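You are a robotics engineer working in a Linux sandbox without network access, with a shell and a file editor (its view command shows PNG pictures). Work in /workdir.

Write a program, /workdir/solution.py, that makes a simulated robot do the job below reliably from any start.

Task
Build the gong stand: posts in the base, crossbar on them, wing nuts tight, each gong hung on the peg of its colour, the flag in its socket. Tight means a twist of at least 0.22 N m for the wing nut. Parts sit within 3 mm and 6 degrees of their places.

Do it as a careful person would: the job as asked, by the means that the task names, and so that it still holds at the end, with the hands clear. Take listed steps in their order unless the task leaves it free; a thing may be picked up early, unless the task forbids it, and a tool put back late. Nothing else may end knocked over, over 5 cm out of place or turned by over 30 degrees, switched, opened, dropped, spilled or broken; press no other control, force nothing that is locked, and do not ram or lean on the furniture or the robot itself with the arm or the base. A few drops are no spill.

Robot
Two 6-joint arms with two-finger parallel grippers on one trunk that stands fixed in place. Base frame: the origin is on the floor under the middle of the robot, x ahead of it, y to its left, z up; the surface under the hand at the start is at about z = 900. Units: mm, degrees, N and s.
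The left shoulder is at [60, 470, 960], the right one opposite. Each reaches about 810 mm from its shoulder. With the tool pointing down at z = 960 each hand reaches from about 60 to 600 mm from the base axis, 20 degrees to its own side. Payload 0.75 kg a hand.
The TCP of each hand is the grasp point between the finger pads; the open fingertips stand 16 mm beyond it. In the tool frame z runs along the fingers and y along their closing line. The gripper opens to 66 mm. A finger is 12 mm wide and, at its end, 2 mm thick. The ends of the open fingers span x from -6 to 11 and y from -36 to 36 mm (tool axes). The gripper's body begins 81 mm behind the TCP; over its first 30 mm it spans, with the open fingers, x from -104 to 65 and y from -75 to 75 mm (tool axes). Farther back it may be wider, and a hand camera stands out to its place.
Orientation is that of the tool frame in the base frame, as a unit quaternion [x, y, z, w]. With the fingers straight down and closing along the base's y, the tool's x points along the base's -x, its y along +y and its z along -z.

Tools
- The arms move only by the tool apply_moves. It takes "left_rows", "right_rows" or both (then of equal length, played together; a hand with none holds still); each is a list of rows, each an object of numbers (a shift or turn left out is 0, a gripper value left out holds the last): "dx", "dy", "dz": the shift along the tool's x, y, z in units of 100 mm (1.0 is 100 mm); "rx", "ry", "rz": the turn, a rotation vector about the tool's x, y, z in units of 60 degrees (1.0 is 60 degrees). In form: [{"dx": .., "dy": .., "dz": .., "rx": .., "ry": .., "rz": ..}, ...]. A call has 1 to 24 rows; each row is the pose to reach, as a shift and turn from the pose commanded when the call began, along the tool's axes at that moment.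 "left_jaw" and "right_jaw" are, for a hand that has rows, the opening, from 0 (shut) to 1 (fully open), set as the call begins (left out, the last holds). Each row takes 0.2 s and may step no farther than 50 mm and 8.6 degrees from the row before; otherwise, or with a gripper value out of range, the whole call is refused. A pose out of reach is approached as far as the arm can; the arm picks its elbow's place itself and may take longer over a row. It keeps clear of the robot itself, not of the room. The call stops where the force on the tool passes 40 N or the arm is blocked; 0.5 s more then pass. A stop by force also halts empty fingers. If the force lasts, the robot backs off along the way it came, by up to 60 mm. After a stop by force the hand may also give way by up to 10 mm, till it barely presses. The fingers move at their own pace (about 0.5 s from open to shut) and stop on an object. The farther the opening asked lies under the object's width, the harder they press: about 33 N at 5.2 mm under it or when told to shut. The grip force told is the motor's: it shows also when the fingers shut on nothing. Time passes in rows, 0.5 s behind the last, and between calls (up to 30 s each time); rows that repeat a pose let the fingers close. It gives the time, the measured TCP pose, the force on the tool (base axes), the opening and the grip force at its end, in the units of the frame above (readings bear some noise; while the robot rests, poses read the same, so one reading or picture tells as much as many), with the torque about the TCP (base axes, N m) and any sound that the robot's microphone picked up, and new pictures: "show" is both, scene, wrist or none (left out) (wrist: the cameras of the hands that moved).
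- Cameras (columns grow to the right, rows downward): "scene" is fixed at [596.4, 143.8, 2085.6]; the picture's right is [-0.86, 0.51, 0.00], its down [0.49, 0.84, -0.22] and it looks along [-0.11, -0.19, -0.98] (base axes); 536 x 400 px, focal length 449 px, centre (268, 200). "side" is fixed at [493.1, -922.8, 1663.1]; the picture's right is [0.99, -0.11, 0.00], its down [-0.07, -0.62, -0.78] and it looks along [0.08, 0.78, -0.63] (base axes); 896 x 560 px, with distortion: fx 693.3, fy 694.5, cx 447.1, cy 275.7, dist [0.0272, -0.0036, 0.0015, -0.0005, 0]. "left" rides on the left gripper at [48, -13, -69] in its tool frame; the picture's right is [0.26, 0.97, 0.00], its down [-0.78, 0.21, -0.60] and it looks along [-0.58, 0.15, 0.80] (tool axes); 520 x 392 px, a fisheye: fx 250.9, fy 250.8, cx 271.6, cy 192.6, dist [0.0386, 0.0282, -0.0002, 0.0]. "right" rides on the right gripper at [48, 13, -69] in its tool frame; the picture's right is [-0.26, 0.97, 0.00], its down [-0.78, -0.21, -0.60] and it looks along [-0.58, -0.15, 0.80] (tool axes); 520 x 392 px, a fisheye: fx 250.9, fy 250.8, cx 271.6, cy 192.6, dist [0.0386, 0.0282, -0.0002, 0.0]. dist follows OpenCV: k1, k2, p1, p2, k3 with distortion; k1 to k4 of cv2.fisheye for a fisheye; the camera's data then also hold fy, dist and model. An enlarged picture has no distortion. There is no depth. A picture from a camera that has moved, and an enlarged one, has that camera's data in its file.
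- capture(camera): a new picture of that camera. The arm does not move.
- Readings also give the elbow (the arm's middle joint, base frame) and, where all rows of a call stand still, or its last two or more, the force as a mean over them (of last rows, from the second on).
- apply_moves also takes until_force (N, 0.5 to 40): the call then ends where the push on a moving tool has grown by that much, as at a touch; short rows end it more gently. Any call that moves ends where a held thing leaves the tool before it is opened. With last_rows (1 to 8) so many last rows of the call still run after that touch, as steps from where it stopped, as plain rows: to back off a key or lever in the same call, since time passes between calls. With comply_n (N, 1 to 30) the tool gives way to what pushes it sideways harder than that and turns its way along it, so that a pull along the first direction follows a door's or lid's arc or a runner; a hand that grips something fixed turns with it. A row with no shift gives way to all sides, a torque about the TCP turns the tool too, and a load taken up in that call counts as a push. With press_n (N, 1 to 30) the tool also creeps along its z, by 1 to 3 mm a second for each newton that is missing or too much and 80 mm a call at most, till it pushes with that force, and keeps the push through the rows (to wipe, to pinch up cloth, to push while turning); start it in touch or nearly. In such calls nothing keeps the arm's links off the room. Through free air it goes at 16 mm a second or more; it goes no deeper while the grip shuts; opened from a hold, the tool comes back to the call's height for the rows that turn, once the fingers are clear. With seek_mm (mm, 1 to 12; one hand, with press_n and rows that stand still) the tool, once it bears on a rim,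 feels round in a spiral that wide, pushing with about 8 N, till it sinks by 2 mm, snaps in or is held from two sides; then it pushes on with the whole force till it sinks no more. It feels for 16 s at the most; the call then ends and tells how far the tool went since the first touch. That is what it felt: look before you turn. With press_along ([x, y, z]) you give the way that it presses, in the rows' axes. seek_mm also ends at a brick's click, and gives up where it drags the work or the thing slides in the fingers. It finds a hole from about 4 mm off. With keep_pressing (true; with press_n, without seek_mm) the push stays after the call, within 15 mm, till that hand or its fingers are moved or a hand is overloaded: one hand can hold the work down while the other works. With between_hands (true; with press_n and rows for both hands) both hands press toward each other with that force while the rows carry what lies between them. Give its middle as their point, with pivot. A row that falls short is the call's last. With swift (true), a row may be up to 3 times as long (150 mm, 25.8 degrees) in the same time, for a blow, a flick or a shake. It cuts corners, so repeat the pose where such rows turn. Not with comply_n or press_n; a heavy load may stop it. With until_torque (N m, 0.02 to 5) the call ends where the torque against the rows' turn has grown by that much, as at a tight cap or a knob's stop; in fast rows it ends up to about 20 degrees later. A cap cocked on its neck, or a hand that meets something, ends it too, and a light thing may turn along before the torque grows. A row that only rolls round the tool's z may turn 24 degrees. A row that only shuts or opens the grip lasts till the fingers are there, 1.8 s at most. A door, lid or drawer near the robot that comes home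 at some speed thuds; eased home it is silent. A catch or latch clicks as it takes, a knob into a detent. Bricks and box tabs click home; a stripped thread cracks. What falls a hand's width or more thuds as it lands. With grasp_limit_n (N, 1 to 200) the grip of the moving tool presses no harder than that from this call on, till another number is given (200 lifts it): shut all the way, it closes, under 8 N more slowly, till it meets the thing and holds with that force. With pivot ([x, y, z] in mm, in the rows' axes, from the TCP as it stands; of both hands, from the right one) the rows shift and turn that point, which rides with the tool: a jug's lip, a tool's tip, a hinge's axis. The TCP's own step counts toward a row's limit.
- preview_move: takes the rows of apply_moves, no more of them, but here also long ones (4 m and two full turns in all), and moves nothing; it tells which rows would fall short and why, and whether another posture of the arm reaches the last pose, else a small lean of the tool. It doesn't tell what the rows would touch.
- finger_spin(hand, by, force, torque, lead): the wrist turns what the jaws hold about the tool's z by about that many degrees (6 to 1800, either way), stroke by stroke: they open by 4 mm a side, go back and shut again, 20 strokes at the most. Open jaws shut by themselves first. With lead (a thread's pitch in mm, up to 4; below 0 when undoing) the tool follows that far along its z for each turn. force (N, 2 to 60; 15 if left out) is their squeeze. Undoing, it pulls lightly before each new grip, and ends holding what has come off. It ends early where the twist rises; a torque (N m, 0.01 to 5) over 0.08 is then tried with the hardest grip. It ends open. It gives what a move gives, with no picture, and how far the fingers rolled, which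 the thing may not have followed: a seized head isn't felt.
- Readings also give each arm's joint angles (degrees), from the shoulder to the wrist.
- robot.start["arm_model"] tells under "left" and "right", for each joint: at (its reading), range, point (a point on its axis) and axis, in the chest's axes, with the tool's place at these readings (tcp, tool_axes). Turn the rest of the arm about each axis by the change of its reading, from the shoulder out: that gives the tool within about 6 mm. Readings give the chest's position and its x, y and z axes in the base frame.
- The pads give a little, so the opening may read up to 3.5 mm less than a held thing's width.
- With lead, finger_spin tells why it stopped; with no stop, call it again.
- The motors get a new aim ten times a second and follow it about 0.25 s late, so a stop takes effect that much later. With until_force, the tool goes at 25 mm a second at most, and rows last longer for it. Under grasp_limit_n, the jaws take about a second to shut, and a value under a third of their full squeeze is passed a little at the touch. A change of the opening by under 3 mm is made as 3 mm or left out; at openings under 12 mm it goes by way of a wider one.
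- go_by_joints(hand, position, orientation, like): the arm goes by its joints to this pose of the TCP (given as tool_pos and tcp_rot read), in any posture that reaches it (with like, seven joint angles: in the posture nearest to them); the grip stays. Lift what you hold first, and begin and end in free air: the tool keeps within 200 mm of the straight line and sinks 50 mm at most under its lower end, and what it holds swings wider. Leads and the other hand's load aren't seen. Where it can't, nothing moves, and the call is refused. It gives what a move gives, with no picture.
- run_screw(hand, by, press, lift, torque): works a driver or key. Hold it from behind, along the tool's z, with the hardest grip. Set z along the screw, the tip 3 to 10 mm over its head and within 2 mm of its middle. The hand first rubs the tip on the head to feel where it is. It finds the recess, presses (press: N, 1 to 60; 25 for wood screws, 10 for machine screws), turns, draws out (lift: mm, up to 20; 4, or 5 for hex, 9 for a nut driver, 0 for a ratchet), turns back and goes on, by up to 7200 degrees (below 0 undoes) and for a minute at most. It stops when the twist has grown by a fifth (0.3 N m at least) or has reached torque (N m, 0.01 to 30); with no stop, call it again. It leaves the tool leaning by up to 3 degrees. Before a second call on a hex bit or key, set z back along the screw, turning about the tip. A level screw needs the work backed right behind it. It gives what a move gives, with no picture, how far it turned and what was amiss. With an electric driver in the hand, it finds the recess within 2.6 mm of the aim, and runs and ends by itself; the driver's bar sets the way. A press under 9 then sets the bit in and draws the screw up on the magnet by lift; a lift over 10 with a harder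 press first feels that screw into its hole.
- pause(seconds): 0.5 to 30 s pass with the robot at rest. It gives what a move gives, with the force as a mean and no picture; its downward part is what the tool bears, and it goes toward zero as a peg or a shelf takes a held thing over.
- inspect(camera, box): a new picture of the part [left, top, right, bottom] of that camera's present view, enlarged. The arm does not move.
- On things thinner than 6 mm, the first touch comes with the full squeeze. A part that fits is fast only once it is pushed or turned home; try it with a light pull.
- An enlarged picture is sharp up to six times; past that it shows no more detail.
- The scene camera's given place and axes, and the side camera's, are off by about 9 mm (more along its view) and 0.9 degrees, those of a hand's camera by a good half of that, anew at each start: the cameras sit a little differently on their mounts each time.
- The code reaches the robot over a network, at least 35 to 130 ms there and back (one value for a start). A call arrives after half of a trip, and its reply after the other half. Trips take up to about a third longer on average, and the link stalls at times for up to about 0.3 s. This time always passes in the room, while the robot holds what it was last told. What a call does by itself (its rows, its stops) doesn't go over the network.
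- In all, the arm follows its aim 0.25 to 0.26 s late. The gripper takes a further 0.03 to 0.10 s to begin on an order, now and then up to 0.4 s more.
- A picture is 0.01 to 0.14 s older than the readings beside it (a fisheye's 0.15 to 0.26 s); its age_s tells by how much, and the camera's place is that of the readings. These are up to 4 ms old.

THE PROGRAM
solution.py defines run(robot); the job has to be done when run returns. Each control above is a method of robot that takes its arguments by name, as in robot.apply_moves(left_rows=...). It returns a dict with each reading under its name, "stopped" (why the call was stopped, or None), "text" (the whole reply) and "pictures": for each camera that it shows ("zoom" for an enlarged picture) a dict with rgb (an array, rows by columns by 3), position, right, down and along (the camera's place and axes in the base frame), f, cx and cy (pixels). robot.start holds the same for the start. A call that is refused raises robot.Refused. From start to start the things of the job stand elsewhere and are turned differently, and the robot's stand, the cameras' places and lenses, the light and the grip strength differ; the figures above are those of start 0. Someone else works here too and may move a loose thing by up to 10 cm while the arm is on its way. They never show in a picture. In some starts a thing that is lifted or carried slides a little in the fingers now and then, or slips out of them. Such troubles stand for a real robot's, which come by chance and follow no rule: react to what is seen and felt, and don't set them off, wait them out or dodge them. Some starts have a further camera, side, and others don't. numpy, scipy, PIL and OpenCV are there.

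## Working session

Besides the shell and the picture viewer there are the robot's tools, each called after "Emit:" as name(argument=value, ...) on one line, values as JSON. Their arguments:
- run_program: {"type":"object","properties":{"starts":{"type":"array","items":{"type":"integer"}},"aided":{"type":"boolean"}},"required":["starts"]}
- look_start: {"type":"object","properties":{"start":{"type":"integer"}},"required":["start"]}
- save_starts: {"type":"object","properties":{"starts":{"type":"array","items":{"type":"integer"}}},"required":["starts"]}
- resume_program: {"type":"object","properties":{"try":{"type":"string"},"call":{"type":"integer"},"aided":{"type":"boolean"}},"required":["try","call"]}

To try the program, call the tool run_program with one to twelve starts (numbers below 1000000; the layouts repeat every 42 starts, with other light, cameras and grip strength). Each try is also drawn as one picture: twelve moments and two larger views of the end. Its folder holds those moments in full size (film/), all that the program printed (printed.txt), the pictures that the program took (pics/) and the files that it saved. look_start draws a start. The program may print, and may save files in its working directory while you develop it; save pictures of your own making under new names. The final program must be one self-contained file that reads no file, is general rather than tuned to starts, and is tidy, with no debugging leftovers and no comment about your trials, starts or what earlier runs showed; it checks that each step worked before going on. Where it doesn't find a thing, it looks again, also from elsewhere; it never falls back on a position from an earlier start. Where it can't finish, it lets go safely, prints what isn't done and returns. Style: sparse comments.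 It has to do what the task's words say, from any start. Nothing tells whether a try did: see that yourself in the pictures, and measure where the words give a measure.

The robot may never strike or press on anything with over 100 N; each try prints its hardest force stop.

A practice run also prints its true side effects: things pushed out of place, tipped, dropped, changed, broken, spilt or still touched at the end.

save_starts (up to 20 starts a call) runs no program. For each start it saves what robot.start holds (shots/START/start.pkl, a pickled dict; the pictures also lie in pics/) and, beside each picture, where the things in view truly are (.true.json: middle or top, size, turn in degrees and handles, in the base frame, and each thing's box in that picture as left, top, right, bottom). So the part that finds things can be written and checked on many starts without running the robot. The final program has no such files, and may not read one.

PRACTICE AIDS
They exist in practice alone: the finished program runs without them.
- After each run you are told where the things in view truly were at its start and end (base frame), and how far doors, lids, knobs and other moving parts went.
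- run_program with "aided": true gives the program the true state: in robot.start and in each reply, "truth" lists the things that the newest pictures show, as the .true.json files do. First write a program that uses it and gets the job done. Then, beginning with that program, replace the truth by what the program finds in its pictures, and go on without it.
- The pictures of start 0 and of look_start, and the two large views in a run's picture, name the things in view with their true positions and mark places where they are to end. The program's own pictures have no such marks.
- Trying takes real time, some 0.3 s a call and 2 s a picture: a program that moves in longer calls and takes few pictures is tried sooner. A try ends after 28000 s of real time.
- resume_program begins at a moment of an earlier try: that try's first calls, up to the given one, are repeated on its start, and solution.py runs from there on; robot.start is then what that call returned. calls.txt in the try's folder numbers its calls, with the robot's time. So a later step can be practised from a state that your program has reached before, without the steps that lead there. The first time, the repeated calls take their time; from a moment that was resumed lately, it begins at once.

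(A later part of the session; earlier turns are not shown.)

```bash
cd /workdir; cat src/s60_handle.py
```

```text
# ---------------------------------------------------------------- looking, picking and passing

Hold = collections.namedtuple("Hold", "cost arm grip q W play", defaults=(PLAY,))


def joint_cost(a, b):
    return np.abs(a - b) @ (1, 1, 1, .5, .5, .3) / 100


def park(arm, ask_way=True):
    q, other = np.array([25.0 * arm.side, -14, 96, 0, 95, 0]), arm.world.other(arm)
    try:
        if np.abs(arm.q - q).max() > 4:
            arm.travel(q)
    except NoWay:
        if other.held or not ask_way:
            raise
        park(other, False)
        arm.travel(q)


def go(arm, q):
    """Travels there; the other arm makes room if it has to."""
    other = arm.world.other(arm)
    if not other.held and arm.gaps(q, other.boxes(), arm.width, arm.load())[0] < 14:
        park(other)
    try:
        arm.travel(q)
    except NoWay:
        if other.held:
            raise
        park(other)
        arm.travel(q)


def vantage(arm, points, distances, cost_of, keep_off=(), count=4000):
    """A posture from which the arm's camera sees the points; cost_of rates ways from them to the camera and joints."""
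    world, point = arm.world, points.mean(0)
    ways = unit(RNG.normal(size=(count, 3)) + unit(arm.stand[:3, 3] + 400 * Z - point))
    sight = unit(np.array([-.2, .06 * arm.side, 1]) + RNG.normal(size=(count, 3)) * .08)
    spin = RNG.normal(size=(count, 3))
    bases = [np.stack([z, unit(np.cross(z, y)), unit(np.cross(z, np.cross(z, y)))], -1)
             for z, y in ((-ways, spin), (sight, Y))]
    W = np.tile(np.eye(4), (count, 1, 1))
    W[:, :3, :3] = bases[0] @ bases[1].swapaxes(1, 2)
    eyes = point + ways * RNG.uniform(*distances, (count, 1))
    W[:, :3, 3] = eyes - W[:, :3, :3] @ arm.camera.T[:3, 3]
    both, margin = arm.solve(W)
    k, branch = np.nonzero((margin > 3) & (W[:, 0, 3, None] > 190))
    q = both[k, branch]
    cost = cost_of(ways[k], q) + joint_cost(q, arm.q)
    boxes, screens = sum(world.obstacles(arm), list(keep_off)), world.screens(arm.name)
    screens = [(shape, T) for shape, T in screens if norm(T[:3, 3] - arm.W[:3, 3]) > 40]
    order = np.argsort(cost)[:300]
    best, least = None, np.inf
    for i in order[arm.gaps(q[order], boxes, arm.width, arm.load()) > 14][:25]:
        hidden = np.any([shape.hides(at(inv(T), eyes[k[i]]), at(inv(T), points), -1) for shape, T in screens], 0)
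        if cost[i] + 10 * hidden.mean() < least:
            best, least = q[i], cost[i] + 10 * hidden.mean()
    if best is None:
        raise NoWay("no place for the %s camera" % arm.name)
    return best


def calibrate(arm, marks):
    """Learns how the camera sits and how the joints' zeros are off; tells whether the pictures then agree."""
    world, shots = arm.world, []
    still = world.base, world.bar, world.gong_holder, world.post_holder
    for mark in marks:
        def cost_of(ways, q):
            fresh = [np.linalg.norm((q - seen) * (1, 1, 1, 1, 1, .4), axis=1) for seen, _, _ in shots]
            return 30 * np.maximum(.6 - ways[:, 2], 0) - np.min(fresh + [np.full(len(q), 100)], 0) / 20

        go(arm, vantage(arm, mark[None], (200, 300) if shots else (260, 340), cost_of))
        view = world.picture(arm.name)
        shots.append((arm.q, arm.reply, view))
        world.observe(view, arm.name, *still, slack=(3, 1), least=.37)
        for thing in still:
            world.observe(view, arm.name, thing, least=.55)
    # Only the fingers stay dark through all the pictures.
    fingers, brightest = copy.copy(view), np.max([view.image for _, _, view in shots], 0)
    fingers.maps, fingers.image = {}, np.maximum(brightest, .5 * np.median(brightest))
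    fingers.rgb = fingers.image.astype(np.uint8)
    if not world.observe(fingers, arm.name, arm.tool, slack=(3, .1), least=.7):
        return False
    agreeing = 0
    for _, reply, view in shots:
        arm.take_readings(reply)
        verdicts = [world.observe(view, arm.name, thing, least=.55) for thing in still]
        agreeing += verdicts.count(True) >= max(1, verdicts.count(False))
        view.maps.clear()
    return agreeing >= len(shots) - 1


def reaches(arm, tools, way, back=40):
    """The arm's joints at tool poses, backed off from them and moved along the way; and how awkward that is."""
    moved = tools.copy()
    moved[..., :3, 3] += way
    both, margin = arm.solve(np.stack([tools, backed(tools, back), moved], -3))
    margin, both = np.minimum(margin.min(-2), 40 - np.ptp(both, axis=-3).max(-1)), both.swapaxes(-2, -3)
    cost = 12 / (1 + np.abs(margin) / 4) + joint_cost(both[..., 0, :], arm.q) / 2
    return both, np.where(margin > 0, cost, np.inf)


def holds(arm, poses, way, grips, boxes, play, suits=lambda W: 0):
    """The grips with which an arm can have a thing at one of the poses, move it along the way, and come or go empty."""
    if not grips:
        return []
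    tools = np.array(poses) @ np.array([grip.T for grip in grips])[:, None]
    both, costs = reaches(arm, tools, way)
    both = both.reshape(len(grips), -1, 3, 6)
    blind = 8 * np.maximum(-tools[..., :3, 0] @ unit(way), 0)
    costs = (costs + (blind + [suits(W) for W in poses])[..., None]).reshape(len(grips), -1)
    widths, found = np.array([grip.width for grip in grips]), {}
    for rank, choice in enumerate(costs.argsort(1).T[:16]):
        wanted = np.isfinite(costs[np.arange(len(grips)), choice])
        wanted &= [rank < 3 or k not in found for k in range(len(grips))]
        for width in set(widths[wanted]):
            i = np.flatnonzero(wanted & (widths == width))
            gap = np.full(len(i), np.inf)
            for mix, room in (((1, 0, 0), play), ((.7, .3, 0), play), ((0, 1, 0), play), ((0, 0, 1), 0)):
                free = gap > .5
                gap[free] = np.minimum(gap[free], arm.gaps(mix @ both[i[free], choice[i[free]]], boxes, width + room))
            for k, g in zip(i[gap > .5], gap[gap > .5]):
                hold = Hold(costs[k, choice[k]] + 14 / (1 + g) + grips[k].cost, arm, grips[k], both[k, choice[k], 0],
                            poses[choice[k] // 2], play)
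                found[k] = min(hold, found.get(k, hold), key=COST)
    return sorted(found.values(), key=COST)


def can_share(first, second, room):
    """Whether two hands can hold a thing at once, the second coming in and the first going off."""
    return first.T[:3, 2] @ second.T[:3, 2] < .3 and all(
        hand_cloud(round(a.width + PLAY)).gaps([backed(a.T, d) for d in (0, 20, 45)],
                                               placed_boxes(hand_boxes(b.width), b.T)).min() > room
        for a, b in ((first, second), (second, first)))


def meeting(thing, giver, given, taker, taken, boxes, count=600):
    """Joints of both arms for passing a thing low over the bench, or None."""
    world = giver.world
    across = unit(given.T[:3, 2] - taken.T[:3, 2])
    R = (Rotation.from_rotvec(RNG.normal(size=(count, 3)) * .45).as_matrix() @ frame(-giver.side * Y, X)
         @ turns(2, RNG.uniform(0, 360, count)) @ frame(across, RNG.normal(size=3)).T)
    spot = world.base.centre + RNG.uniform((-170, -130, 60), (10, 130, 290), (count, 3))
    W = np.tile(np.eye(4), (count, 1, 1))
    W[:, :3, :3], W[:, :3, 3] = R, spot - R @ thing.kind.centre
    cost, joints = (spot[:, 2] - world.table) / 60 + np.maximum(80 - world.inland(spot).min(1), 0) / 15, []
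    for arm, grip in ((giver, given), (taker, taken)):
        both, costs = reaches(arm, W @ grip.T, 5 * Z, 60)
        cost = cost + costs.min(1)
        joints.append(both[np.arange(count), costs.argmin(1)])
    for order in np.array_split(np.argsort(cost)[:np.isfinite(cost).sum()], 6):
        order = order[thing.kind.cloud.gaps(W[order], boxes) > 14]
        for arm, grip, q in ((giver, given, joints[0]), (taker, taken, joints[1])):
            for k in (0, 1):
                order = order[arm.gaps(q[order, k], boxes, grip.width + PLAY) > 12]
        if len(order):
            return joints[0][order[0], 0], joints[1][order[0], 0]
    return None


def free_spots(world, thing, boxes, count=2500):
    """Poses in which a thing could lie on the bench, and how cramped it is there."""
    spots = RNG.uniform((230, -330, world.table + 2), (world.base.centre[0] + 60, 330, world.table + 2), (count, 3))
    poses = np.tile(np.eye(4), (count, 1, 1))
    poses[:, :3, :3], poses[:, :3, 3] = turns(2, RNG.uniform(0, 360, count)), spots
    rests = [T for T in thing.kind.rests if abs(T[2, 2] - thing.kind.rests[0][2, 2]) < .1]
    poses = poses @ max(rests, key=lambda T: T[2, :3] @ thing.W[2, :3])
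    room = np.min([box_distance(at(inv(T), spots), half) for T, half in boxes[1:]] + [*world.inland(spots).T - 15], 0)
    good = np.flatnonzero(room > 12)
    good = good[thing.kind.cloud.gaps(poses[good], boxes[1:]) > 8]
    return poses[good], np.maximum(60 - room[good], 0) / 3


def relay(world, thing, starts, ends, boxes):
    """A first hold, and one to lay the thing down so that it can be taken up in a grip that ends the job."""
    poses, cramped = free_spots(world, thing, boxes)
    groups, total = [], cramped
    for group in (starts, ends):
        group = [h for h in group if len(poses) and
                 hand_cloud(round(h.grip.width + PLAY)).gaps(poses[0] @ h.grip.T, boxes[:1])[0] > 2][:24]
        if not group:
            return None
        total = total + np.min([h.cost + reaches(h.arm, poses @ h.grip.T, 30 * Z)[1].min(1) for h in group], 0)
        groups.append(group)
    options = []
    for k in np.argsort(total)[:min(40, np.isfinite(total).sum())]:
        downs, ups = ([(h.cost + there.cost, h, there) for arm in world.arms for there in
                       holds(arm, [poses[k]], 30 * Z, [h.grip for h in group if h.arm is arm], boxes, PLAY)
                       for h in group if h.arm is arm and h.grip is there.grip] for group in groups)
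        options += [(cost + min(map(COST, ups)) + cramped[k], a, b) for cost, a, b in downs if ups]
        if len(options) > 8:
            break
    return min(options, key=COST)[1:] if options else None


def plan(world, thing, goals, way, lift, suits, play):
    """The hold of a thing where it is now, and the next: at a goal, in the other hand or on a free spot."""
    boxes = world.fixed_boxes([thing])
    holder = next((arm for arm in world.arms if arm.held is thing), None)
    if holder:
        starts = [Hold(0.0, holder, Grip(inv(thing.W) @ holder.W, holder.grip.width), holder.q, thing.W)]
    else:
        starts = [h for arm in world.arms for h in holds(arm, [thing.W], lift, thing.grips, boxes, play)]
    ends = [h for arm in world.arms for h in
            holds(arm, goals, way, thing.grips + [h.grip for h in starts if arm is holder], boxes, 6, suits)]
    starts, ends = sorted(starts, key=COST), sorted(ends, key=COST)
    chains = [(a.cost + b.cost - a.grip.cost, a, b) for a in starts for b in ends
              if a.arm is b.arm and a.grip is b.grip]
    passable, room = thing.kind.size > 50, 3.5 + 2 * thing.fumbled
    first_room = room - 1.5 * bool(holder)
    chains += [(a.cost + b.cost + 25, a, b) for a in starts for b in ends
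               if passable and a.arm is not b.arm and a.grip.T[:3, 2] @ b.grip.T[:3, 2] < .3]
    for _, a, b in sorted(chains, key=COST)[:1500]:
        if a.arm is b.arm or (can_share(a.grip, b.grip, first_room)
                              and meeting(thing, a.arm, a.grip, b.arm, b.grip, boxes)):
            return a, b
    for a, b in sorted(itertools.product(starts[:8], ends[:8]), key=lambda pair: pair[0].cost + pair[1].cost):
        helper = world.other(a.arm)
        for grip in thing.grips if a.arm is b.arm and passable else ():
            if (grip.cost < 10 and can_share(a.grip, grip, first_room) and can_share(grip, b.grip, room)
                    and meeting(thing, a.arm, a.grip, helper, grip, boxes)
                    and meeting(thing, helper, grip, b.arm, b.grip, boxes)):
                return a, Hold(0.0, helper, grip, None, None)
    return relay(world, thing, starts, ends, boxes)


def close_on(arm, thing, grip):
    """Comes the last way in, shuts the fingers and checks that the thing is between them."""
    world = arm.world
    arm.line(backed(thing.W @ grip.T, 22))
    arm.settle(backed(thing.W @ grip.T, 22), 1.5)
    if world.look(arm.name, [thing])[0] is False:
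        arm.line(backed(arm.W, 30))
        raise Lost(thing)
    W = thing.W @ grip.T
    arm.line(W, 6)
    arm.settle(W, .9, tries=4)
    if grip.skims and hand_cloud(round(arm.width)).gaps(W, world.fixed_boxes([thing]))[0] < 2.5:
        arm.line(shifted(W, -1.5 * Z), touching=True)
    opening = arm.width
    arm.set_jaw(0)
    if not -grip.yields < arm.width - grip.width < 2.5:
        arm.set_jaw(opening)
        arm.line(backed(arm.W, 40))
        raise Lost(thing)
    arm.grip = grip._replace(width=arm.width)


def reach_for(hold, thing):
    arm, grip = hold.arm, hold.grip
    arm.set_jaw(grip.width + hold.play)
    go(arm, arm.nearest(backed(thing.W @ grip.T, 40), hold.q))
    try:
        if not any(arm.world.look(arm.name, [thing], slacks=[(2, 3)])):
            raise Lost(thing)
        close_on(arm, thing, grip)
    except Lost:
        thing.shun(grip)
        raise


def take_over(arm, thing):
    """From now on the thing rides in this hand, centred between its pads."""
    pinch = arm.W @ pose((4.5, 0, 10))
    thing.attach(arm.tool)
    thing.loosen((.4, 1, .4, 2, 1.5, 2), pinch)
    rest = arm.W @ inv(arm.grip.T)
    arm.world.beliefs.tell(Marker(thing, inv(rest) @ pinch), arm.tool, pinch, (9, .3, 9, 2.5, 30, 2.5))
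    arm.held, thing.mounted = thing, False


def pick(hold, thing, lift):
    arm, support = hold.arm, thing.parent
    reach_for(hold, thing)
    take_over(arm, thing)
    arm.line(shifted(arm.W, lift), 6, touching=True)
    if support:
        support.loosen((1, 1, 0, 0, 0, .7))
    check_held(arm)


def check_held(arm):
    """Measures anew how the thing sits in the fingers, as it may have slid."""
    world, thing = arm.world, arm.held
    for slide in (1.5, 4, 8):
        thing.loosen(slide * np.array([1, .05, 1, .3, 2, .3]), arm.W @ pose((4.5, 0, 10)))
        if world.look(arm.name, [thing], slacks=[(1, 1)])[0] is not False:
            return
    if not world.look("scene", [thing])[0]:
        raise Slipped(arm)


def let_go(arm, clear=45):
    thing, arm.held = arm.held, None
    if thing.parent is arm.tool:
        thing.attach(None)
    arm.set_jaw(arm.width + 10)
    with contextlib.suppress(NoWay):
        arm.line(backed(arm.W, clear))


def put_down(hold):
    arm = hold.arm
    thing, world = arm.held, arm.world
    go(arm, arm.nearest(shifted(hold.W, 30 * Z) @ inv(thing.W) @ arm.W, hold.q))
    check_held(arm)
    W = hold.W @ inv(thing.W) @ arm.W
    arm.line(W, 6)
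    arm.settle(W, 1.2, tries=3)
    let_go(arm)
    thing.loosen((2, 2, 2, 4, 4, 4), pose(thing.centre))
    world.lay(thing)
    if not world.look(arm.name, [thing])[0]:
        raise Lost(thing)


def shed(arm):
    """Empties a hand whose hold can't be trusted; what is still in it and not in its seat goes to a free spot."""
    world, thing = arm.world, arm.held
    if arm.width > 2 and not (thing.place and thing.in_place()):
        arm.grip = arm.grip._replace(width=arm.width)
        boxes, inside = world.fixed_boxes(), inv(arm.W) @ thing.W
        spots, cramped = free_spots(world, thing, boxes)
        for spot in spots[np.argsort(cramped + np.linalg.norm(spots[:, :3, 3] - arm.W[:3, 3], axis=1) / 30)[:60]]:
            W = pose(spot[:3, 3], frame(unit(spot[:3, 3] - arm.stand[:3, 3]) - 2 * Z, arm.W[:3, 1]))
            W[2, 3] += world.table + 6 - min(at(W @ inside, thing.kind.points)[:, 2].min(), W[2, 3] - 25)
            found = holds(arm, [W @ inside], 30 * Z, [arm.grip._replace(T=inv(inside))], boxes, PLAY)
            if found:
                go(arm, arm.nearest(shifted(W, 30 * Z), found[0].q))
                arm.line(W, 6)
                break
    thing.found = False
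    let_go(arm, 30)


def pass_to(taker, grip, thing):
    world = taker.world
    giver = world.other(taker)
    given = giver.grip._replace(T=inv(thing.W) @ giver.W)
    joints = meeting(thing, giver, given, taker, grip, world.fixed_boxes(), 3000)
    if not joints:
        raise Trouble("no room to pass the %s" % thing.name)
    if taker.gaps(taker.q, giver.boxes(joints[0]), taker.width)[0] < 14:
        park(taker)
    go(giver, joints[0])
    check_held(giver)
    taker.set_jaw(grip.width + PLAY)
    taker.travel(taker.nearest(backed(thing.W @ grip.T, 60), joints[1]))
    world.look(taker.name, [thing], slacks=[(2, 2), (4, 4)])
    try:
        close_on(taker, thing, grip)
    except Lost:
        thing.fumbled += 1
        raise Trouble("the %s hand missed the %s" % (taker.name, thing.name))
    take_over(taker, thing)
    let_go(giver, 55)
    check_held(taker)


def pushes(world, thing, boxes):
    """Shifts along the bench that are free for a thing, and how cramped it would lie after them."""
    shifts = np.array([length * rot(Z, a) @ X for a in range(0, 360, 15) for length in (30, 50, 75)])
    sweep = np.array([[shifted(thing.W, share * shift + 2 * Z) for share in (.25, .5, .75, 1)] for shift in shifts])
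    need = min(thing.kind.cloud.gaps(shifted(thing.W, 2 * Z), boxes)[0] - .7, 1)
    ends = thing.centre + shifts
    free = thing.kind.cloud.gaps(sweep, boxes).reshape(-1, 4).min(1) > need
    free &= (world.inland(ends) > np.minimum(world.inland(thing.centre) + 5, 35)).all(1)
    room = np.min([box_distance(at(inv(T), ends + up * Z), half) for T, half in boxes for up in (50, 110)], 0)
    cost = 40 * world.peril(thing, ends) - room.clip(max=120) / 3 - thing.kind.cloud.gaps(sweep[:, -1], boxes)
    return shifts[free], cost[free]


def rake(world, thing, count=20000):
    """Draws a thing that no grip reaches into the open: the fingertips push it from behind, or bear on it if flat."""
    boxes, points = world.fixed_boxes([thing]), at(thing.W, thing.kind.points)
    shifts, cramped = pushes(world, thing, boxes[1:])
    floor, height, options = points[:, 2].min(), np.ptp(points[:, 2]), []
    for arm, width, on_top in itertools.product(world.arms, (0, 14), {False, height < 12}) if len(shifts) else ():
        k = RNG.integers(len(shifts), size=count)
        ahead, W = unit(shifts[k]), np.tile(np.eye(4), (count, 1, 1))
        lean, towards, roll = RNG.uniform((0, 0, 0), (55, 360, 360), (count, 3)).T
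        W[:, :3, :3] = turns(2, towards) @ turns(1, 180 - lean) @ turns(2, roll)
        tips = box_points((-.3, 9.4), (-width / 2 - 2.6, width / 2 + 2.6), [16]) @ W[:, :3, :3].swapaxes(1, 2)
        lowest = tips[np.arange(count), tips[..., 2].argmin(1)]
        if on_top:
            face = points[points[:, 2] > floor + height / 2]
            W[:, :3, 3] = .7 * face[RNG.integers(len(face), size=count)] + .3 * face.mean(0) - lowest + Z
        else:
            W[:, :3, 3] = thing.centre - ahead * RNG.uniform(6, thing.kind.size / 2 + 10, (count, 1)) - tips.mean(1)
            W[:, 2, 3] = floor + np.clip(height / 3 - 1, .3, 4) - lowest[:, 2]
        cost = cramped[k] + 6 * on_top + lean / 10 + np.ptp(tips[..., 2], axis=1) + 5 * (not width)
        cost += 6 * np.abs((W[:, :3, 1] * ahead).sum(1))
        both, costs = reaches(arm, W, shifts[k])
        cost, q = cost + costs.min(1), both[np.arange(count), costs.argmin(1)]
        for order in np.array_split(np.argsort(cost)[:np.isfinite(cost).sum()], 12):
            if not on_top:
                gap = hand_cloud(width).gaps(W[order], thing.boxes)
                order = order[(gap > 2) & (gap < 7)]
                order = order[arm.gaps(q[order, 1], thing.boxes, width) > 2]
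            for mix in ((1, 0, 0), (0, 0, 1), (.5, 0, .5), (0, 1, 0)):
                order = order[arm.gaps(mix @ q[order], boxes, width) > .5]
            if len(order):
                i = order[0]
                options.append((cost[i], arm, width, q[i, 0], inv(thing.W) @ W[i], shifts[k[i]], on_top))
                break
    if not options:
        return False
    _, arm, width, q, T, shift, on_top = min(options, key=COST)
    arm.set_jaw(width)
    go(arm, arm.nearest(backed(thing.W @ T, 40), q))
    arm.line(backed(thing.W @ T, 22))
    world.look(arm.name, [thing])
    W = thing.W @ T
    arm.line(W, 6)
    arm.settle(W, .9, tries=4)
    W = shifted(W, -Z * (5 if on_top else 1.5 * (height < 8)))
    arm.line(W, touching=True)
    arm.line(shifted(W, shift), 6, W, touching=True)
    thing.put(shifted(thing.W, shift), 6 * [5])
    arm.line(backed(shifted(arm.W, 4 * Z - 4 * unit(shift)), 30), touching=True)
    return True


def stand_moves(world, post, farthest):
    """Free moves of the stand by a post, each a slide along it and a turn about its other end, with their effort."""
    base = world.base
    far = at(base.W, at(inv(base.W), post.W[:3, 3]) * (-1, 1, 1))
    boxes = world.fixed_boxes([thing for thing in world.things if thing.rides_on(base)])[1:]
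    need = min(base.kind.cloud.gaps(base.W, boxes)[0] - 1, 5)
    for turn, slide in itertools.product(range(-20, 21, 2), range(-farthest, farthest + 1, 10)):
        way = [twist(share * np.r_[slide * base.W[:3, 0], 0, 0, turn], far) for share in np.linspace(.2, 1, 5)]
        if base.kind.cloud.gaps([move @ base.W for move in way], boxes).min() > need:
            yield 2 * abs(turn) + abs(slide), way[-1]


def drag_stand(arm, post, move):
    """Moves the stand by a grip low on a post; tells whether there is such a grip."""
    world, base, handle = arm.world, arm.world.base, post.centre
    grips = [grip for grip in post.grips if at(grip.T, (4.5, 0, 9))[2] < 70]
    found = holds(arm, [post.W], at(move, handle) - handle, grips, world.fixed_boxes([post]), PLAY)
    if not found:
        return False
    reach_for(min(found, key=lambda h: h.cost + at(h.grip.T, (4.5, 0, 9))[2] / 3), post)
    start = arm.W
    arm.play(arm.path_through([between(start, move @ start, t) for t in eased(12)]), touching=True)
    arm.set_jaw(arm.width + PLAY)
    base.T = twist(untwist(arm.W @ inv(start), handle) * (1, 1, 0, 0, 0, 1), handle) @ base.T
    base.loosen((3, 3, 0, 0, 0, 3), pose(handle))
    arm.line(backed(arm.W, 45))
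    world.jostle()
    if not world.sight(base, ("scene", arm.name)):
        raise Lost(base)
    if world.bar.mounted:
        world.look("scene", [world.bar])
    world.look(arm.name, [base, post])
    return True


def make_room(world, thing, lift):
    """Slides the stand away from a thing that lies too close beside it for a hand; tells whether that can be done."""
    stand, options = [other for other in world.things if other.found and other.rides_on(world.base)], []
    beside = (np.abs(at(inv(world.base.W), thing.centre)) > world.base.kind.points.max(0))[:2].any()
    for arm in world.arms if beside else ():
        wanted = holds(arm, [thing.W], lift, thing.grips, world.fixed_boxes([thing] + stand), PLAY)[:50]
        for post in (post for post in world.posts if post.mounted and wanted):
            for effort, move in stand_moves(world, post, 80):
                moved = [b for part in stand for b in placed_boxes(part.boxes, move)]
                gaps = arm.gaps(np.array([h.q for h in wanted]), moved, max(h.grip.width for h in wanted) + PLAY)
                away = max((at(move, post.centre) - post.centre)[0], 0)
                if gaps.max() > 6:
                    options.append((effort + 2 * away - 2 * np.sort(gaps.clip(0))[-4:].sum(), post, move))
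    return any(drag_stand(arm, post, move) for _, post, move in sorted(options, key=COST)[:40]
               for arm in sorted(world.arms, key=lambda arm: norm(post.centre - arm.stand[:3, 3])))


def move_out(world, thing, lift):
    """Where no plan serves, a loose thing is taken in any grip and let go on a free spot, or else got into the open."""
    if thing.parent is None and thing.studied:
        boxes = world.fixed_boxes([thing])
        found = [h for arm in world.arms for h in holds(arm, [thing.W], lift, thing.grips, boxes, PLAY / 2)]
        if found:
            pick(min(found, key=COST), thing, lift)
        elif not rake(world, thing) and not make_room(world, thing, lift):
            raise Trouble("no hand gets at the %s" % thing.name)
    for arm in world.arms:
        if arm.held:
            shed(arm)


def bring(world, thing, goals, way, lift, suits=lambda W: 0):
    """Gets a thing into a hand that can put it at one of the goals; returns that hold."""
    for _ in range(7):
        pair = (plan(world, thing, goals, way, lift, suits, PLAY)
                or plan(world, thing, goals, way, lift, suits, PLAY / 2))
        if not pair:
            if world.trim_clutter():
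                continue
            move_out(world, thing, lift)
            raise Lost(thing)
        now, then = pair
        if now.arm.held is not thing:
            pick(now, thing, lift)
        elif then.arm is not now.arm:
            pass_to(then.arm, then.grip, thing)
        elif any(then.W is goal for goal in goals):
            return then
        else:
            put_down(then)
    raise Trouble("the %s can't be brought to its place" % thing.name)
```

```bash
cd /workdir; cat src/s80_job.py; cat dev/v4.py; cat dev/n6.py; cat dev/m2.py; cat dev/h.py
```

```text
# ---------------------------------------------------------------- finding things again

def clear_view(world):
    for arm in world.arms:
        if not arm.held:
            park(arm)


def aim_camera(world, points, distances, cost_of):
    """Turns the camera of the nearest empty hand that can do so on the points; gives its name, or None."""
    for arm in sorted(world.arms, key=lambda arm: norm(points[0] - arm.stand[:3, 3])):
        try:
            if not arm.held:
                go(arm, vantage(arm, points, distances, cost_of))
                return arm.name
        except NoWay:
            continue
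    return None


def second_look(world, thing):
    """Whether a hand's camera finds a thing, looking across the way in which its place is least sure."""
    blind = world.beliefs.doubt(thing, world.base, thing.centre)[1]
    flat = thing.W[:3, 1] * (thing in world.gongs.values())
    camera = aim_camera(world, at(thing.W, thing.kind.points[::7]), (170, 300), lambda ways, _: (
        4 * (ways @ blind) ** 2 + 5 * (ways[:, 2] - .5) ** 2 + 9 * np.maximum(norm(flat) / 2 - np.abs(ways @ flat), 0)))
    if thing.kind.rolls and thing.parent:
        world.spin(thing, camera or "scene")
    return world.sight(thing, [camera or "scene"])


def surveys(world, last):
    """Views of the bench from above, then by the hands' cameras, beginning where a thing was last."""
    yield Survey(world)
    spots = box_points((340, 500), (-380, -130, 130, 380), [world.table])
    if last is not None:
        spots = np.r_[[np.r_[last[:2], world.table]], spots[np.linalg.norm(spots - last, axis=1).argsort()]]
    for spot in spots:
        camera = aim_camera(world, spot + box_points((-40, 0, 40), (-40, 0, 40), [5]), (260, 400),
                            lambda ways, _: -10 * ways[:, 2])
        if camera:
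            yield Survey(world, camera)


def hunt(world, thing, clue):
    """Looks at a spot from two more sides, and believes the thing there if one pose of it fits all the pictures."""
    kind, spot, clues, side = thing.kind, clue.spot, [clue], 0 * Z
    for _ in range(2):
        camera = aim_camera(world, spot + box_points((-20, 0, 20), (-20, 0, 20), (0, 12)),
                            np.add((160, 240), kind.size / 2),
                            lambda ways, _: 8 * (ways[:, 2] - .6) ** 2 + 6 * np.abs(ways @ side))
        view = camera and world.picture(camera, spot[None], kind.size / 2 + 35)
        if not view or view.dist is not None:
            return False
        clues.append(Clue(view, kind, spot, world.screens(camera)))
        side = unit((view.T[:3, 3] - spot) * (1, 1, 0))
    quality, W = best_pose(clues, world.table)
    alike = [V for V in W @ np.array(turned(0 * Z, 90)) if kind.apart(at(V, kind.points), W) < .5]
    W = max(alike, key=lambda V: V[2, 1])
    twins = [other for other in world.things if other.found and other.kind is kind]
    if quality < .4 or any(kind.apart(twin.centre[None], W) < 3 for twin in twins):
        return False
    thing.put(W, (1.5, 1.5, 1.5, 3, 3, 3), world.cameras[camera], pose(at(W, kind.centre)))
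    thing.attach(None)
    thing.found = True
    return world.observe(view, camera, thing) is not False


def sightings(world, thing, last):
    """Tries one likely place for a thing after another; yields whether it seems to be there."""
    tried = []
    for survey in surveys(world, last):
        if last is None or thing.kind.size > 150:
            yield survey.find(thing, last)
            continue
        for clue in survey.clues(thing, last, tried)[:4 if survey.camera == "scene" else 2]:
            tried.append(clue.spot)
            yield hunt(world, thing, clue)


def locate(world, thing, last=None):
    """Finds a thing on the bench; one that can be gripped is then looked at from close by."""
    before, fixture = thing.W, thing.found and not thing.grips
    thing.found = fixture
    for seen in sightings(world, thing, last):
        if seen and (not thing.grips
                     or second_look(world, thing) and (world.lay(thing) or second_look(world, thing))):
            world.clutter = [b for b in world.clutter if thing.kind.cloud.gaps(thing.W, [b])[0] > 0]
            thing.studied, thing.mounted = True, False
            return
        thing.put(before, (5, 5, .5, .5, .5, 3))
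        thing.found = fixture
    raise Trouble("the %s is nowhere to be seen" % thing.name)


def is_at(world, thing, parent, T):
    """Whether a thing is in its seat or its holder, which may have been moved."""
    carrier, before = world.base if parent.rides_on(world.base) else parent, thing.W
    stood_there = thing.parent is parent
    if not stood_there:
        thing.put(parent.W @ T, (1, 1, 2, 3, 3, 8), parent)
    thing.found = True
    if world.sight(carrier, ["scene"]) and second_look(world, thing):
        return True
    if stood_there:
        locate(world, carrier, carrier.centre)
        if second_look(world, thing):
            return True
        before = thing.W
    thing.put(before, 6 * [1])
    thing.found = False
    return False


def is_pinned(world, thing):
    """Whether what has been built since keeps a thing from leaving its seat."""
    if thing in world.posts:
        return world.bar.mounted
    return any(nut.mounted for nut in world.nuts) if thing is world.bar else thing in world.threaded


def refind(world, thing):
    """Looks for a thing that has gone astray: in its seat and its holder, then on the bench."""
    pinned = is_pinned(world, thing)
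    haunts = [haunt[:2] for haunt in (thing.place, not pinned and thing.home) if haunt]
    haunts.sort(key=lambda haunt: norm(at(haunt[0].W @ haunt[1], thing.kind.centre) - thing.centre))
    clear_view(world)
    if not any(is_at(world, thing, *haunt) for haunt in haunts):
        if pinned:
            thing.put(thing.place.parent.W @ thing.place.T, 6 * [1], thing.place.parent)
            thing.found = True
        else:
            locate(world, thing, thing.centre)
    thing.mounted = pinned or bool(thing.place) and thing.in_place()
    if thing.mounted:
        thing.attach(thing.place.parent)


# ---------------------------------------------------------------- the job

Step = collections.namedtuple("Step", "name thing do tightens", defaults=(False,))
TRIES = 9


def fill_holders(world, survey):
    """Believes the posts, the flag and the gongs into their holders, as the pictures show them."""
    holder, things = world.post_holder, (*world.posts, world.flag)
    layouts = [[pose(R=rot(Z, a)) @ pose((x, 0, 5)) for x in (-50, 0, 50)] for a in (0, 180)]
    view = world.picture("scene", at(holder.W, box_points((-90, 90), (-20, 20), (0, 140))))
    fits = [Fit(view, [(thing.kind.shape, holder.W @ T) for thing, T in zip(things, layout)],
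                np.diag([2, 2, 2, .5, .5, .5]), holder.centre, world.screens("scene")) for layout in layouts]
    for thing, T in zip(things, layouts[int(fits[1].quality > fits[0].quality)]):
        thing.put(holder.W @ T, (.5, .5, .3, 1.5, 1.5, 3), holder)
        thing.found, thing.home = True, (holder, T)
    holder = world.gong_holder
    plates = [at(holder.W @ T, box_points((-9, 9), (-2, 2), (15, 55))) for T in GONG_SLOTS]
    for gong, T in zip(map(world.gongs.get, survey.match_colours(plates)), GONG_SLOTS):
        gong.put(holder.W @ T, (.5, .3, .2, 1, .3, .7), holder)
        gong.found, gong.home = True, (holder, T)


def get_ready(world):
    def find(thing):
        if not survey.find(thing):
            locate(world, thing)

    world.clutter = [box((200, 1200), (-900, 900), (world.table, world.table + 160))]
    for arm in world.arms:
        arm.go_by_joints(arm.q - (0, 3, 0, 0, 0, 0))
    clear_view(world)
    survey = Survey(world)
    world.rim = survey.outline()
    for thing in (world.base, world.gong_holder, world.post_holder):
        find(thing)
    fill_holders(world, survey)
    find(world.bar)
    collars = [at(world.bar.W, box_points((x - 4, x + 4), (-18, -11), (10, 13))) for x in PEGS]
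    world.pegs = dict(zip(survey.match_colours(collars), PEGS))
    world.clutter = survey.clutter()
    for arm, holder in zip(world.arms, sorted((world.gong_holder, world.post_holder), key=lambda h: -h.centre[1])):
        front, saved = world.base.centre - 40 * X, world.beliefs.saved()
        middle = (front + holder.centre) / 2
        for _ in range(3):
            world.beliefs.restore(saved)
            for each in world.arms:
                each.take_readings(each.reply)
            if calibrate(arm, [front, middle, front, middle, middle, holder.centre]):
                break
        park(arm)
    for nut in world.nuts:
        find(nut)
    world.first, world.clutter = survey, survey.clutter()
    world.rim = np.r_[survey.outline(), [(1, 0, -world.base.centre[0] - 35)]]


def stages_of(world):
    """The steps of the job; within a stage their order is free."""
    do = functools.partial
    pairs = list(zip(sorted(world.nuts, key=lambda nut: -nut.centre[1]), world.posts))
    return [[Step("a post in the base", post, do(set_post, world, post, x))
             for post, x in zip(world.posts, (-SPAN, SPAN))],
            [Step("the crossbar on the posts", world.bar, do(lay_bar, world))],
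            [Step("a wing nut on its stud", nut, do(start_nut, world, nut, post)) for nut, post in pairs],
            [Step("a wing nut tight", nut, do(tighten, world, nut, post), True) for nut, post in pairs],
            [Step("the %s on its peg" % gong.name, gong, do(hang_gong, world, colour))
             for colour, gong in sorted(world.gongs.items(), key=lambda item: item[1].centre[0])],
            [Step("the flag in its socket", world.flag, do(set_flag, world))]]


def undone(world, steps):
    return [step for step in steps
            if not (step.thing.found and step.thing.mounted) or step.tightens and step.thing not in world.tight]


def attempt(world, step, trouble, afresh):
    """Puts right what went wrong last, then does the step."""
    for arm in world.arms:
        if arm.held and (afresh or arm.held is not step.thing or isinstance(trouble, Slipped) and trouble.arm is arm):
            shed(arm)
    if isinstance(trouble, Lost):
        refind(world, trouble.thing)
    if not step.thing.found:
        refind(world, step.thing)
    if undone(world, [step]) and step.thing.mounted == step.tightens:
        step.do()


def look_over(world):
    """Checks that what was hung and stuck on the stand is still there."""
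    for half in (-1, 1):
        things = [thing for thing in (*world.gongs.values(), world.flag)
                  if (half * at(inv(world.bar.W), thing.W[:3, 3])[0] > -half * 5)]
        points = np.vstack([at(thing.W, thing.kind.points[::15]) for thing in things])
        front = unit(.4 * Z - world.bar.W[:3, 1])
        camera = aim_camera(world, points, (200, 330), lambda ways, _: -10 * ways @ front)
        for thing in things:
            thing.loosen((1, 1, 1, 2, 2, 3), thing.W @ pose(thing.place.tips[0]))
        for thing, seen in zip(things, world.look(camera or "scene", [world.bar] + things)[1:]):
            thing.found = bool(seen) and thing.in_place()


def build(world, stages):
    failures, trouble, checks = collections.defaultdict(list), None, 0
    while True:
        steps = next(filter(None, (undone(world, stage) for stage in stages)), None)
        if steps:
            step = min(steps, key=lambda step: len(failures[step]) // 3)
            if len(failures[step]) >= TRIES:
                raise failures[step][-1]
            try:
                trouble = attempt(world, step, trouble, len(failures[step]) % 3 == 0)
            except Exception as why:
                trouble = why
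                failures[step].append(why)
        elif checks < 2:
            look_over(world)
            checks += 1 if any(undone(world, stage) for stage in stages) else 2
        else:
            return


def withdraw(world):
    for arm, _ in itertools.product(world.arms, range(2)):
        try:
            if arm.held:
                shed(arm)
            park(arm)
        except Exception as trouble:
            print("The %s hand can't withdraw yet: %s." % (arm.name, trouble))


def run(robot):
    world, stages = World(robot), None
    try:
        get_ready(world)
        stages = stages_of(world)
        build(world, stages)
    except Exception as trouble:
        print("Gave up: %s." % trouble)
    withdraw(world)
    left = [step.name for stage in stages or stages_of(world) for step in undone(world, stage)]
    print("Not done: %s." % ", ".join(left) if left else "The gong stand is built.")
exec(open('/workdir/dev/n1.py').read().split("if __name__")[0])
run='049_start36'; w0=ck(run,'0'); cl=w0.first.clutter(); del w0
w=ck(run,'4'); w.clutter=cl; w.trim_clutter(); n=[n for n in w.nuts if not n.mounted][0]
lie(n,(629,-430),8,0,908.5); print(n.W[:3,:3].round(2)); a=w.right
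tall=[b for b in w.clutter if b[1][2]>60]; low=[b for b in w.clutter if b[1][2]<=60]
for h in holds(a,[n.W],35*Z,n.grips,w.fixed_boxes([n])[:1],6):
    G=lambda B:round(float(min(a.gaps(a.nearest(backed(n.W@h.grip.T,k),h.q),B,h.grip.width+6)[0] for k in (0,40))))
    W=n.W@h.grip.T
    print(round(h.cost),round(h.grip.width),W[:3,2].round(2),W[:3,0].round(1),'tall',G(tall),'low',G(low),'flag',G(w.flag.boxes),'holder',G(w.post_holder.boxes))
# MC: nut in the corner between holder, jug and edge
exec(open('/workdir/dev/n1.py').read().split("if __name__")[0])
rng=np.random.default_rng(int(sys.argv[1]))
class Done(Exception): pass
def _sj(*a,**k): raise Done
Arm.set_jaw=_sj
for run in sys.argv[2:]:
    w0=ck(run,'0'); cl=w0.first.clutter(); del w0
    w=ck(run,'3'); w.clutter=cl; w.trim_clutter(); n=w.nuts[0]; w.nuts[1].found=False; out=[]; H=w.post_holder; bx=w.base.centre[0]
    if '36' in run:
        lie(n,(629,-430),-172+180,0,908.5); print('true 36',[[d(h) for h in holds(w.right,[n.W],35*Z,n.grips,w.fixed_boxes([n]),p)][:3] for p in (12,6)])
    for k in range(30):
        while 1:
            boxes=w.fixed_boxes([n])[1:]
            p=np.r_[H.centre[:2]+rng.uniform((-30,-150),(140,100)),908]; e=w.inland(p)[:-1].min()
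            if min(box_distance(at(inv(T),p),h) for T,h in boxes)>30 and e>18: break
        lie(n,p[:2],rng.uniform(0,360),rng.choice([0,21,-21,0]),908.5); boxes=w.fixed_boxes([n])
        hs=sorted(holds(w.right,[n.W],35*Z,n.grips,boxes,6),key=COST)
        if hs: out.append('%d'%hs[0].cost); continue
        try: _rake(w,n); r='NONE'
        except Done: r='R'
        out.append(r+'(%d,%d,e%d)'%(*p[:2],e))
    print(run,H.centre[:2].round(),*out,flush=True)
_att2=attempt
def attempt(w,step,trouble,afresh):
    k=[s for st in STAGES for s in st].index(step)
    if k>4 or isinstance(trouble,Trouble) and 'nowhere' in str(trouble): raise SystemExit
    return _att2(w,step,trouble,afresh)
_run=run
@guarded
def run(robot):
    try: _run(robot)
    except SystemExit: pass
    summary()
# ---- dev harness
import resource, pickle, io, time, sys, glob, traceback
DOWN=np.diag([-1.0,1,-1])
np.set_printoptions(precision=2,suppress=True,linewidth=200)
T0=time.time(); LOGF=[]
def log(*a):
    LOGF.append('[%d %.0f/%.0f] '%(NCALL[0],SIMT[0],time.time()-T0)+' '.join(str(np.round(x,2)) if isinstance(x,(np.ndarray,float)) else str(x) for x in a))
    open('log.txt','a').write(LOGF[-1]+'\n')
NCALL=[0]; SIMT=[0]; TRUTH={}
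class Counting:
    def __init__(s,r): s.r=r; s.start=r.start; s.Refused=r.Refused
    def __getattr__(s,n):
        def f(**k):
            r=getattr(s.r,n)(**k); NCALL[0]+=1
            if r.get('stopped'): log('STOP',n,r['stopped'])
            if 'sound' in r or 'ound' in r.get('text',''): log('SOUND',r.get('sound'),[l for l in r['text'].split('\n') if 'ound' in l])
            if 't' in r: SIMT[0]=r['t']
            if r.get('truth'): TRUTH['last']=r['truth']
            return r
        return f
NPIC=[0]
def _note(self,view,camera,thing,placed,others,fit):
    NPIC[0]+=1; name=getattr(thing,'name','fingers').replace(' ','_')
    im=view.rgb[:,:,::-1].astype(np.uint8)
    for d,col in((np.zeros(6),(0,0,255)),(fit.d,(0,255,0))):
        for p in fit.outline(view,d).uv[::1 if col[1] else 2]: cv2.circle(im,tuple(int(x*16) for x in p),10,col,-1,cv2.LINE_AA,4)
    ids={id(t.kind.shape):i for i,t in enumerate(self.things)}; ids.update({id(FINGERS[1]):'f1',id(FINGERS[-1]):'f-1',id(HAND_SHAPE):'h',id(FOREARM_SHAPE):'a',id(OWN_HAND_SHAPE):'o'})
    pickle.dump(dict(call=NCALL[0],camera=camera,name=name,T=view.T,focal=view.focal,centre=view.centre,dist=view.dist,placed=[(ids[id(a)],b) for a,b in placed],others=[(ids[id(a)],b) for a,b in others],cov=fit.root@fit.root.T,pivot=fit.pivot,d=fit.d,q=fit.quality,sup=fit.support,sum=int(view.rgb.sum())),open('fits.pkl','ab'))
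    cv2.putText(im,'%.2f'%fit.quality,(4,30),0,.5,(0,255,255),1)
    cv2.imwrite('f%04d_%s_%s.jpg'%(NCALL[0],camera,name),im,[1,75])
    log('  fit',camera,name,'q %.2f sup %d'%(fit.quality,fit.support),fit.d.round(1),'sd',np.sqrt(np.diag(fit.root@fit.root.T)).round(1))
_fit_init=Fit.__init__
def _fit_init2(s,*a,**k):
    _fit_init(s,*a,**k); f=sys._getframe(1)
    if f.f_code.co_name=='observe' and NOTE[0]: L=f.f_locals; _note(L['self'],L['view'],L['camera'],L['thing'],L['placed'],L['others'],s)
Fit.__init__=_fit_init2; NOTE=[True]
class _P(pickle.Pickler):
    def persistent_id(s,o):
        if isinstance(o,Counting): return ('robot',)
        if isinstance(o,Kind): return ('kind',s.kinds[id(o)])
        if isinstance(o,type) and globals().get(o.__name__) is o and o.__module__==World.__module__: return ('cls',o.__name__)
    def reducer_override(s,o):
        if type(o).__module__==World.__module__ and not isinstance(o,(type,tuple)) and hasattr(o,'__dict__') and not callable(o):
            return object.__new__,(type(o),),o.__dict__
        if isinstance(o,(Grip,Hold,Place,Step)): return type(o),tuple(o)
        return NotImplemented
def checkpoint(w,tag,extra=None):
    f=open('ck_%s.pkl'%tag,'wb'); p=_P(f); p.kinds={id(t.kind):i for i,t in enumerate(w.things)}
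    for v in w.whole.values(): v.maps={}
    p.dump((w,NCALL[0],extra)); f.close(); log('CHECKPOINT',tag,'call',NCALL[0],'rss',resource.getrusage(0).ru_maxrss//1000)
def restore(robot,path):
    class Rb: start=pickle.load(open('/workdir/shots/0/start.pkl','rb'))
    kinds=[t.kind for t in World(Rb).things]
    class U(pickle.Unpickler):
        def persistent_load(s,i): return robot if i[0]=='robot' else kinds[i[1]] if i[0]=='kind' else globals()[i[1]]
    w,NCALL[0],extra=U(open(path,'rb')).load(); w.threaded=getattr(w,'threaded',set()); w.tight=set(w.tight)
    for t in w.things: t.fumbled=getattr(t,"fumbled",0); t.studied=getattr(t,"studied",False); t.grips=getattr(t,"grips",t.kind.grips)
    return w,extra
GONG_SLOT=dict(white=(0,-38),yellow=(58,38),orange=(-58,38),red=(-58,-38),green=(0,38),blue=(58,-38))
def from_truth(w,T):
    g=lambda n:[t for t in T if t['name']==n]
    def put(th,t,z=900,sg=(2,2,.1,.05,.05,1.5)):
        R=rot(Z,t['yaw']); c=np.array(t['centre'])-R@th.kind.centre; c[2]=z
        th.put(pose(c,R),sg); th.found=True
    b=dict(g('gong stand base')[0]); b['yaw']=b['yaw']%180-180; put(w.base,b); put(w.bar,g('crossbar')[0])
    ps=g('square post'); fl=g('wind flag')[0]; ps.sort(key=lambda t:-norm(np.subtract(t['centre'],fl['centre'])))
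    put(w.post_holder,ps[1])
    t=g('white gong')[0]; put(w.gong_holder,dict(yaw=t['yaw'],centre=t['centre']+rot(Z,t['yaw'])@(0,38,0)))
    for p,x in zip(w.posts,(-50,0)): p.put(w.post_holder.W@pose((x,0,5)),(.5,.5,.2,.7,.7,1.5),w.post_holder); p.found=True
    w.flag.put(w.post_holder.W@pose((50,0,4.7)),(.4,.4,.3,2,2,4),w.post_holder); w.flag.found=True
    for c,th in w.gongs.items(): th.put(w.gong_holder.W@pose((*GONG_SLOT[c],5)),(.5,.3,.2,1,.3,.7),w.gong_holder); th.found=True
    for n,t in zip(w.nuts,g('wing nut')):
        W=pose((*t['centre'][:2],908.5),rot(Z,t['yaw'])@rot(X,90))@pose((0,0,-11.5)); n.put(W,(2,.1,2,1,3,6)); n.found=True
    w.front=w.bar.centre[0]-30
def guarded(f):
    def run(robot):
        try: f(Counting(robot))
        except Exception: log(traceback.format_exc()); print(traceback.format_exc()[-900:])
        print('calls',NCALL[0],'real %.0f'%(time.time()-T0))
    return run
def snap(w,tag,points,cam='side',margin=30):
    p=w.robot.start['pictures'].get(cam) if 'pictures' in w.robot.start else None
    v=w.whole[cam]; uv=v.pixels(np.reshape(points,(-1,3))); c=uv.mean(0); h=np.ptp(uv,axis=0).max()/2+margin*v.scale(np.reshape(points,(-1,3))[0])
    b=np.clip([c[0]-h*1.6,c[1]-h,c[0]+h*1.6,c[1]+h],0,[v.width,v.height]*2)
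    r=w.robot.inspect(camera=cam,box=b.tolist()); cv2.imwrite('s%04d_%s.jpg'%(NCALL[0],tag),r['pictures']['zoom']['rgb'][:,:,::-1])
def tr(name):
    return [(t['centre'],t['yaw']) for t in TRUTH.get('last',[]) if name in t['name']]
_send=Arm.send
def _send2(self,aims,jaw=None,**how):
    r=_send(self,aims,jaw,**how)
    open('moves.txt','a').write(' '.join(map(str,[NCALL[0],self.side,*self.aim.round(3),*self.q.round(3),*self.wrench,*self.way.round(2),*self.bias.round(3),self.width]))+'\n')
    return r
Arm.send=_send2

def _report(self,t):
    tb=traceback.extract_tb(t.__traceback__); log('TROUBLE',type(t).__name__,t,'<'.join(f.name for f in tb[:0:-1] if f.name!='g'), '' if isinstance(t,Trouble) else 'BUG '+''.join(traceback.format_tb(t.__traceback__)[-3:]))
def _wrap(name,owner=None):
    f=getattr(owner,name) if owner else globals()[name]
    def g(*a,**k):
        t=time.time(); r=f(*a,**k)
        if name=='plan': log('plan %.1fs'%(time.time()-t),a[1].name,*[(h.arm.name,round(float(h.cost),1),h.grip.T[:3,2].round(1),h.grip.T[:3,3].round()) for h in r or ()])
        elif owner is Seat: log('seat',name,a[1:] if name=='hover' else '',a[0].misses().ravel().round(1),a[0].arm.wrench[:3],'doubt %.1f'%max(a[0].doubts(),key=COST)[0])
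        elif name=='pull_tight': log(name,*r,a[0].width,a[0].wrench)
        elif name=='close_on': log('closed',a[0].name,a[1].name,a[0].width,a[2].width)
        else: log(name,'%.1fs'%(time.time()-t),*[getattr(x,'name','') for x in a],r,*[x.centre.round() for x in a if isinstance(x,Thing)])
        return r
    setattr(owner,name,g) if owner else globals().__setitem__(name,g)
for _n in ('plan','close_on','pass_to','put_down','shed','pull_tight','refind','draw_near','make_room','locate','calibrate','second_look','is_at','look_over'): _wrap(_n)
_rake=rake
def rake(w,t):
    log('RAKE',t.name,t.centre.round()); return _rake(w,t)
for _n in ('hover','touched','release','watch','probe'): _wrap(_n,Seat)

_tv=top_view
def top_view(w,c):
    v=_tv(w,c); cv2.imwrite('top%04d.jpg'%NCALL[0],v.rgb[:,:,::-1]); pickle.dump(dict(rgb=v.rgb,f=v.focal[0],position=v.T[:3,3],cx=v.centre[0]+.5,cy=v.centre[1]+.5,right=X,down=-Y,along=-Z),open('top%04d.pkl'%NCALL[0],'wb')); return v

_attempt=attempt; STAGES=[]; NATT=[0]; CKTAG=['']
def attempt(w,step,trouble,afresh):
    k=[s for st in STAGES for s in st].index(step) if STAGES else -1
    if trouble is None and w.robot: checkpoint(w,CKTAG[0]+str(k),ORDER)
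    log('STEP',k,step.name)
    try: return _attempt(w,step,trouble,afresh)
    except Exception as t: _report(w,t); raise
_stages=stages_of; ORDER=[]
def stages_of(w):
    st=_stages(w)
    if not ORDER: ORDER[:]=[w.things.index(s.thing) for s in st[2]]
    elif ORDER!=[w.things.index(s.thing) for s in st[2]]:
        n=[w.things[i] for i in ORDER]; P=functools.partial
        st[2]=[s._replace(thing=a,do=P(start_nut,w,a,p)) for s,a,p in zip(st[2],n,w.posts)]; st[3]=[s._replace(thing=a,do=P(tighten,w,a,p)) for s,a,p in zip(st[3],n,w.posts)]
    STAGES[:]=st
    log(*[(th.name,th.centre[:2].round().tolist()) for th in w.things],w.pegs); return st
DROPPED=collections.Counter(); DROPS={}; DR=np.random.default_rng(); _send3=Arm.send; DROPAT=[None]
def _send4(self,aims,jaw=None,**how):
    key=self.held and self.held.name.split()[-1]
    if key and DROPS.get(key,0)>DROPPED[id(self.held)] and jaw is None and not self.world.other(self).held and len(aims)>4 and DR.random()<(.55 if len(aims)>11 else .22):
        DROPPED[id(self.held)]+=1; n=DR.integers(1,len(aims)); _send3(self,aims[:n],**how); log('FORCED DROP',self.held.name,self.held.centre.round())
        held,self.held=self.held,None; _send3(self,[self.aim]*3,self.width+5); _send3(self,[self.aim]*3,0); self.held=held; aims=[self.aim]
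    return _send3(self,aims,jaw,**how)
Arm.send=_send4
_find=Survey.find
def _find2(s,thing,last=None):
    t=time.time(); r=_find(s,thing,last); log('find',s.camera,thing.name,r,thing.centre.round(),thing.W[2,:3].round(1),'%.0fs'%(time.time()-t)); return r
Survey.find=_find2
def summary(): print('troubles',list(collections.Counter(l.split('TROUBLE ')[1][:44] for l in LOGF if 'TROUBLE' in l).items())[:6],'sim',SIMT[0])

_bp=best_pose; WORLD=[None]
def best_pose(clues,table):
    t=time.time(); q,W=_bp(clues,table); ims=[]
    for c in clues:
        v=c.whole; k=300/max(v.width,v.height); im=cv2.resize(v.rgb,None,fx=k,fy=k,interpolation=cv2.INTER_CUBIC)[:,:,::-1].copy()
        for p in Outline(v,[(c.kind.shape,W)],c.screens,c.spot).uv: cv2.circle(im,tuple(int(x*16) for x in (p+.5)*k),10,(0,255,0),-1,cv2.LINE_AA,4)
        ims.append(cv2.copyMakeBorder(im[:300,:300],0,300-min(len(im),300),0,300-min(im.shape[1],300),0))
    im=np.hstack(ims); cv2.putText(im,'%.2f'%q,(4,20),0,.6,(0,255,255),2); cv2.imwrite('h%04d.jpg'%NCALL[0],im)
    if WORLD[0]:
        w=WORLD[0]; ids={id(t.kind.shape):i for i,t in enumerate(w.things)}; ids.update({id(FINGERS[1]):'f1',id(FINGERS[-1]):'f-1',id(HAND_SHAPE):'h',id(FOREARM_SHAPE):'a',id(OWN_HAND_SHAPE):'o'})
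        pickle.dump([dict(rgb=c.whole.rgb.copy(),T=c.whole.T,focal=c.whole.focal,centre=c.whole.centre,spot=c.spot,kind=ids[id(c.kind.shape)],screens=[(ids[id(a)],b) for a,b in c.screens],q=q,W=W) for c in clues],open('h%04d.pkl'%NCALL[0],'wb'))
    log('HUNT %.2f %.0fs'%(q,time.time()-t),clues[0].spot.round(),at(W,clues[0].kind.centre).round(),W[2,:3].round(1)); return q,W
_spots=Survey.clues
def _spots2(s,thing,last,tried):
    r=_spots(s,thing,last,tried); WORLD[0]=s.world; log('spots',s.camera,thing.name,last.round(),[x.spot.round().tolist() for x in r[:4]]); return r
Survey.clues=_spots2
```

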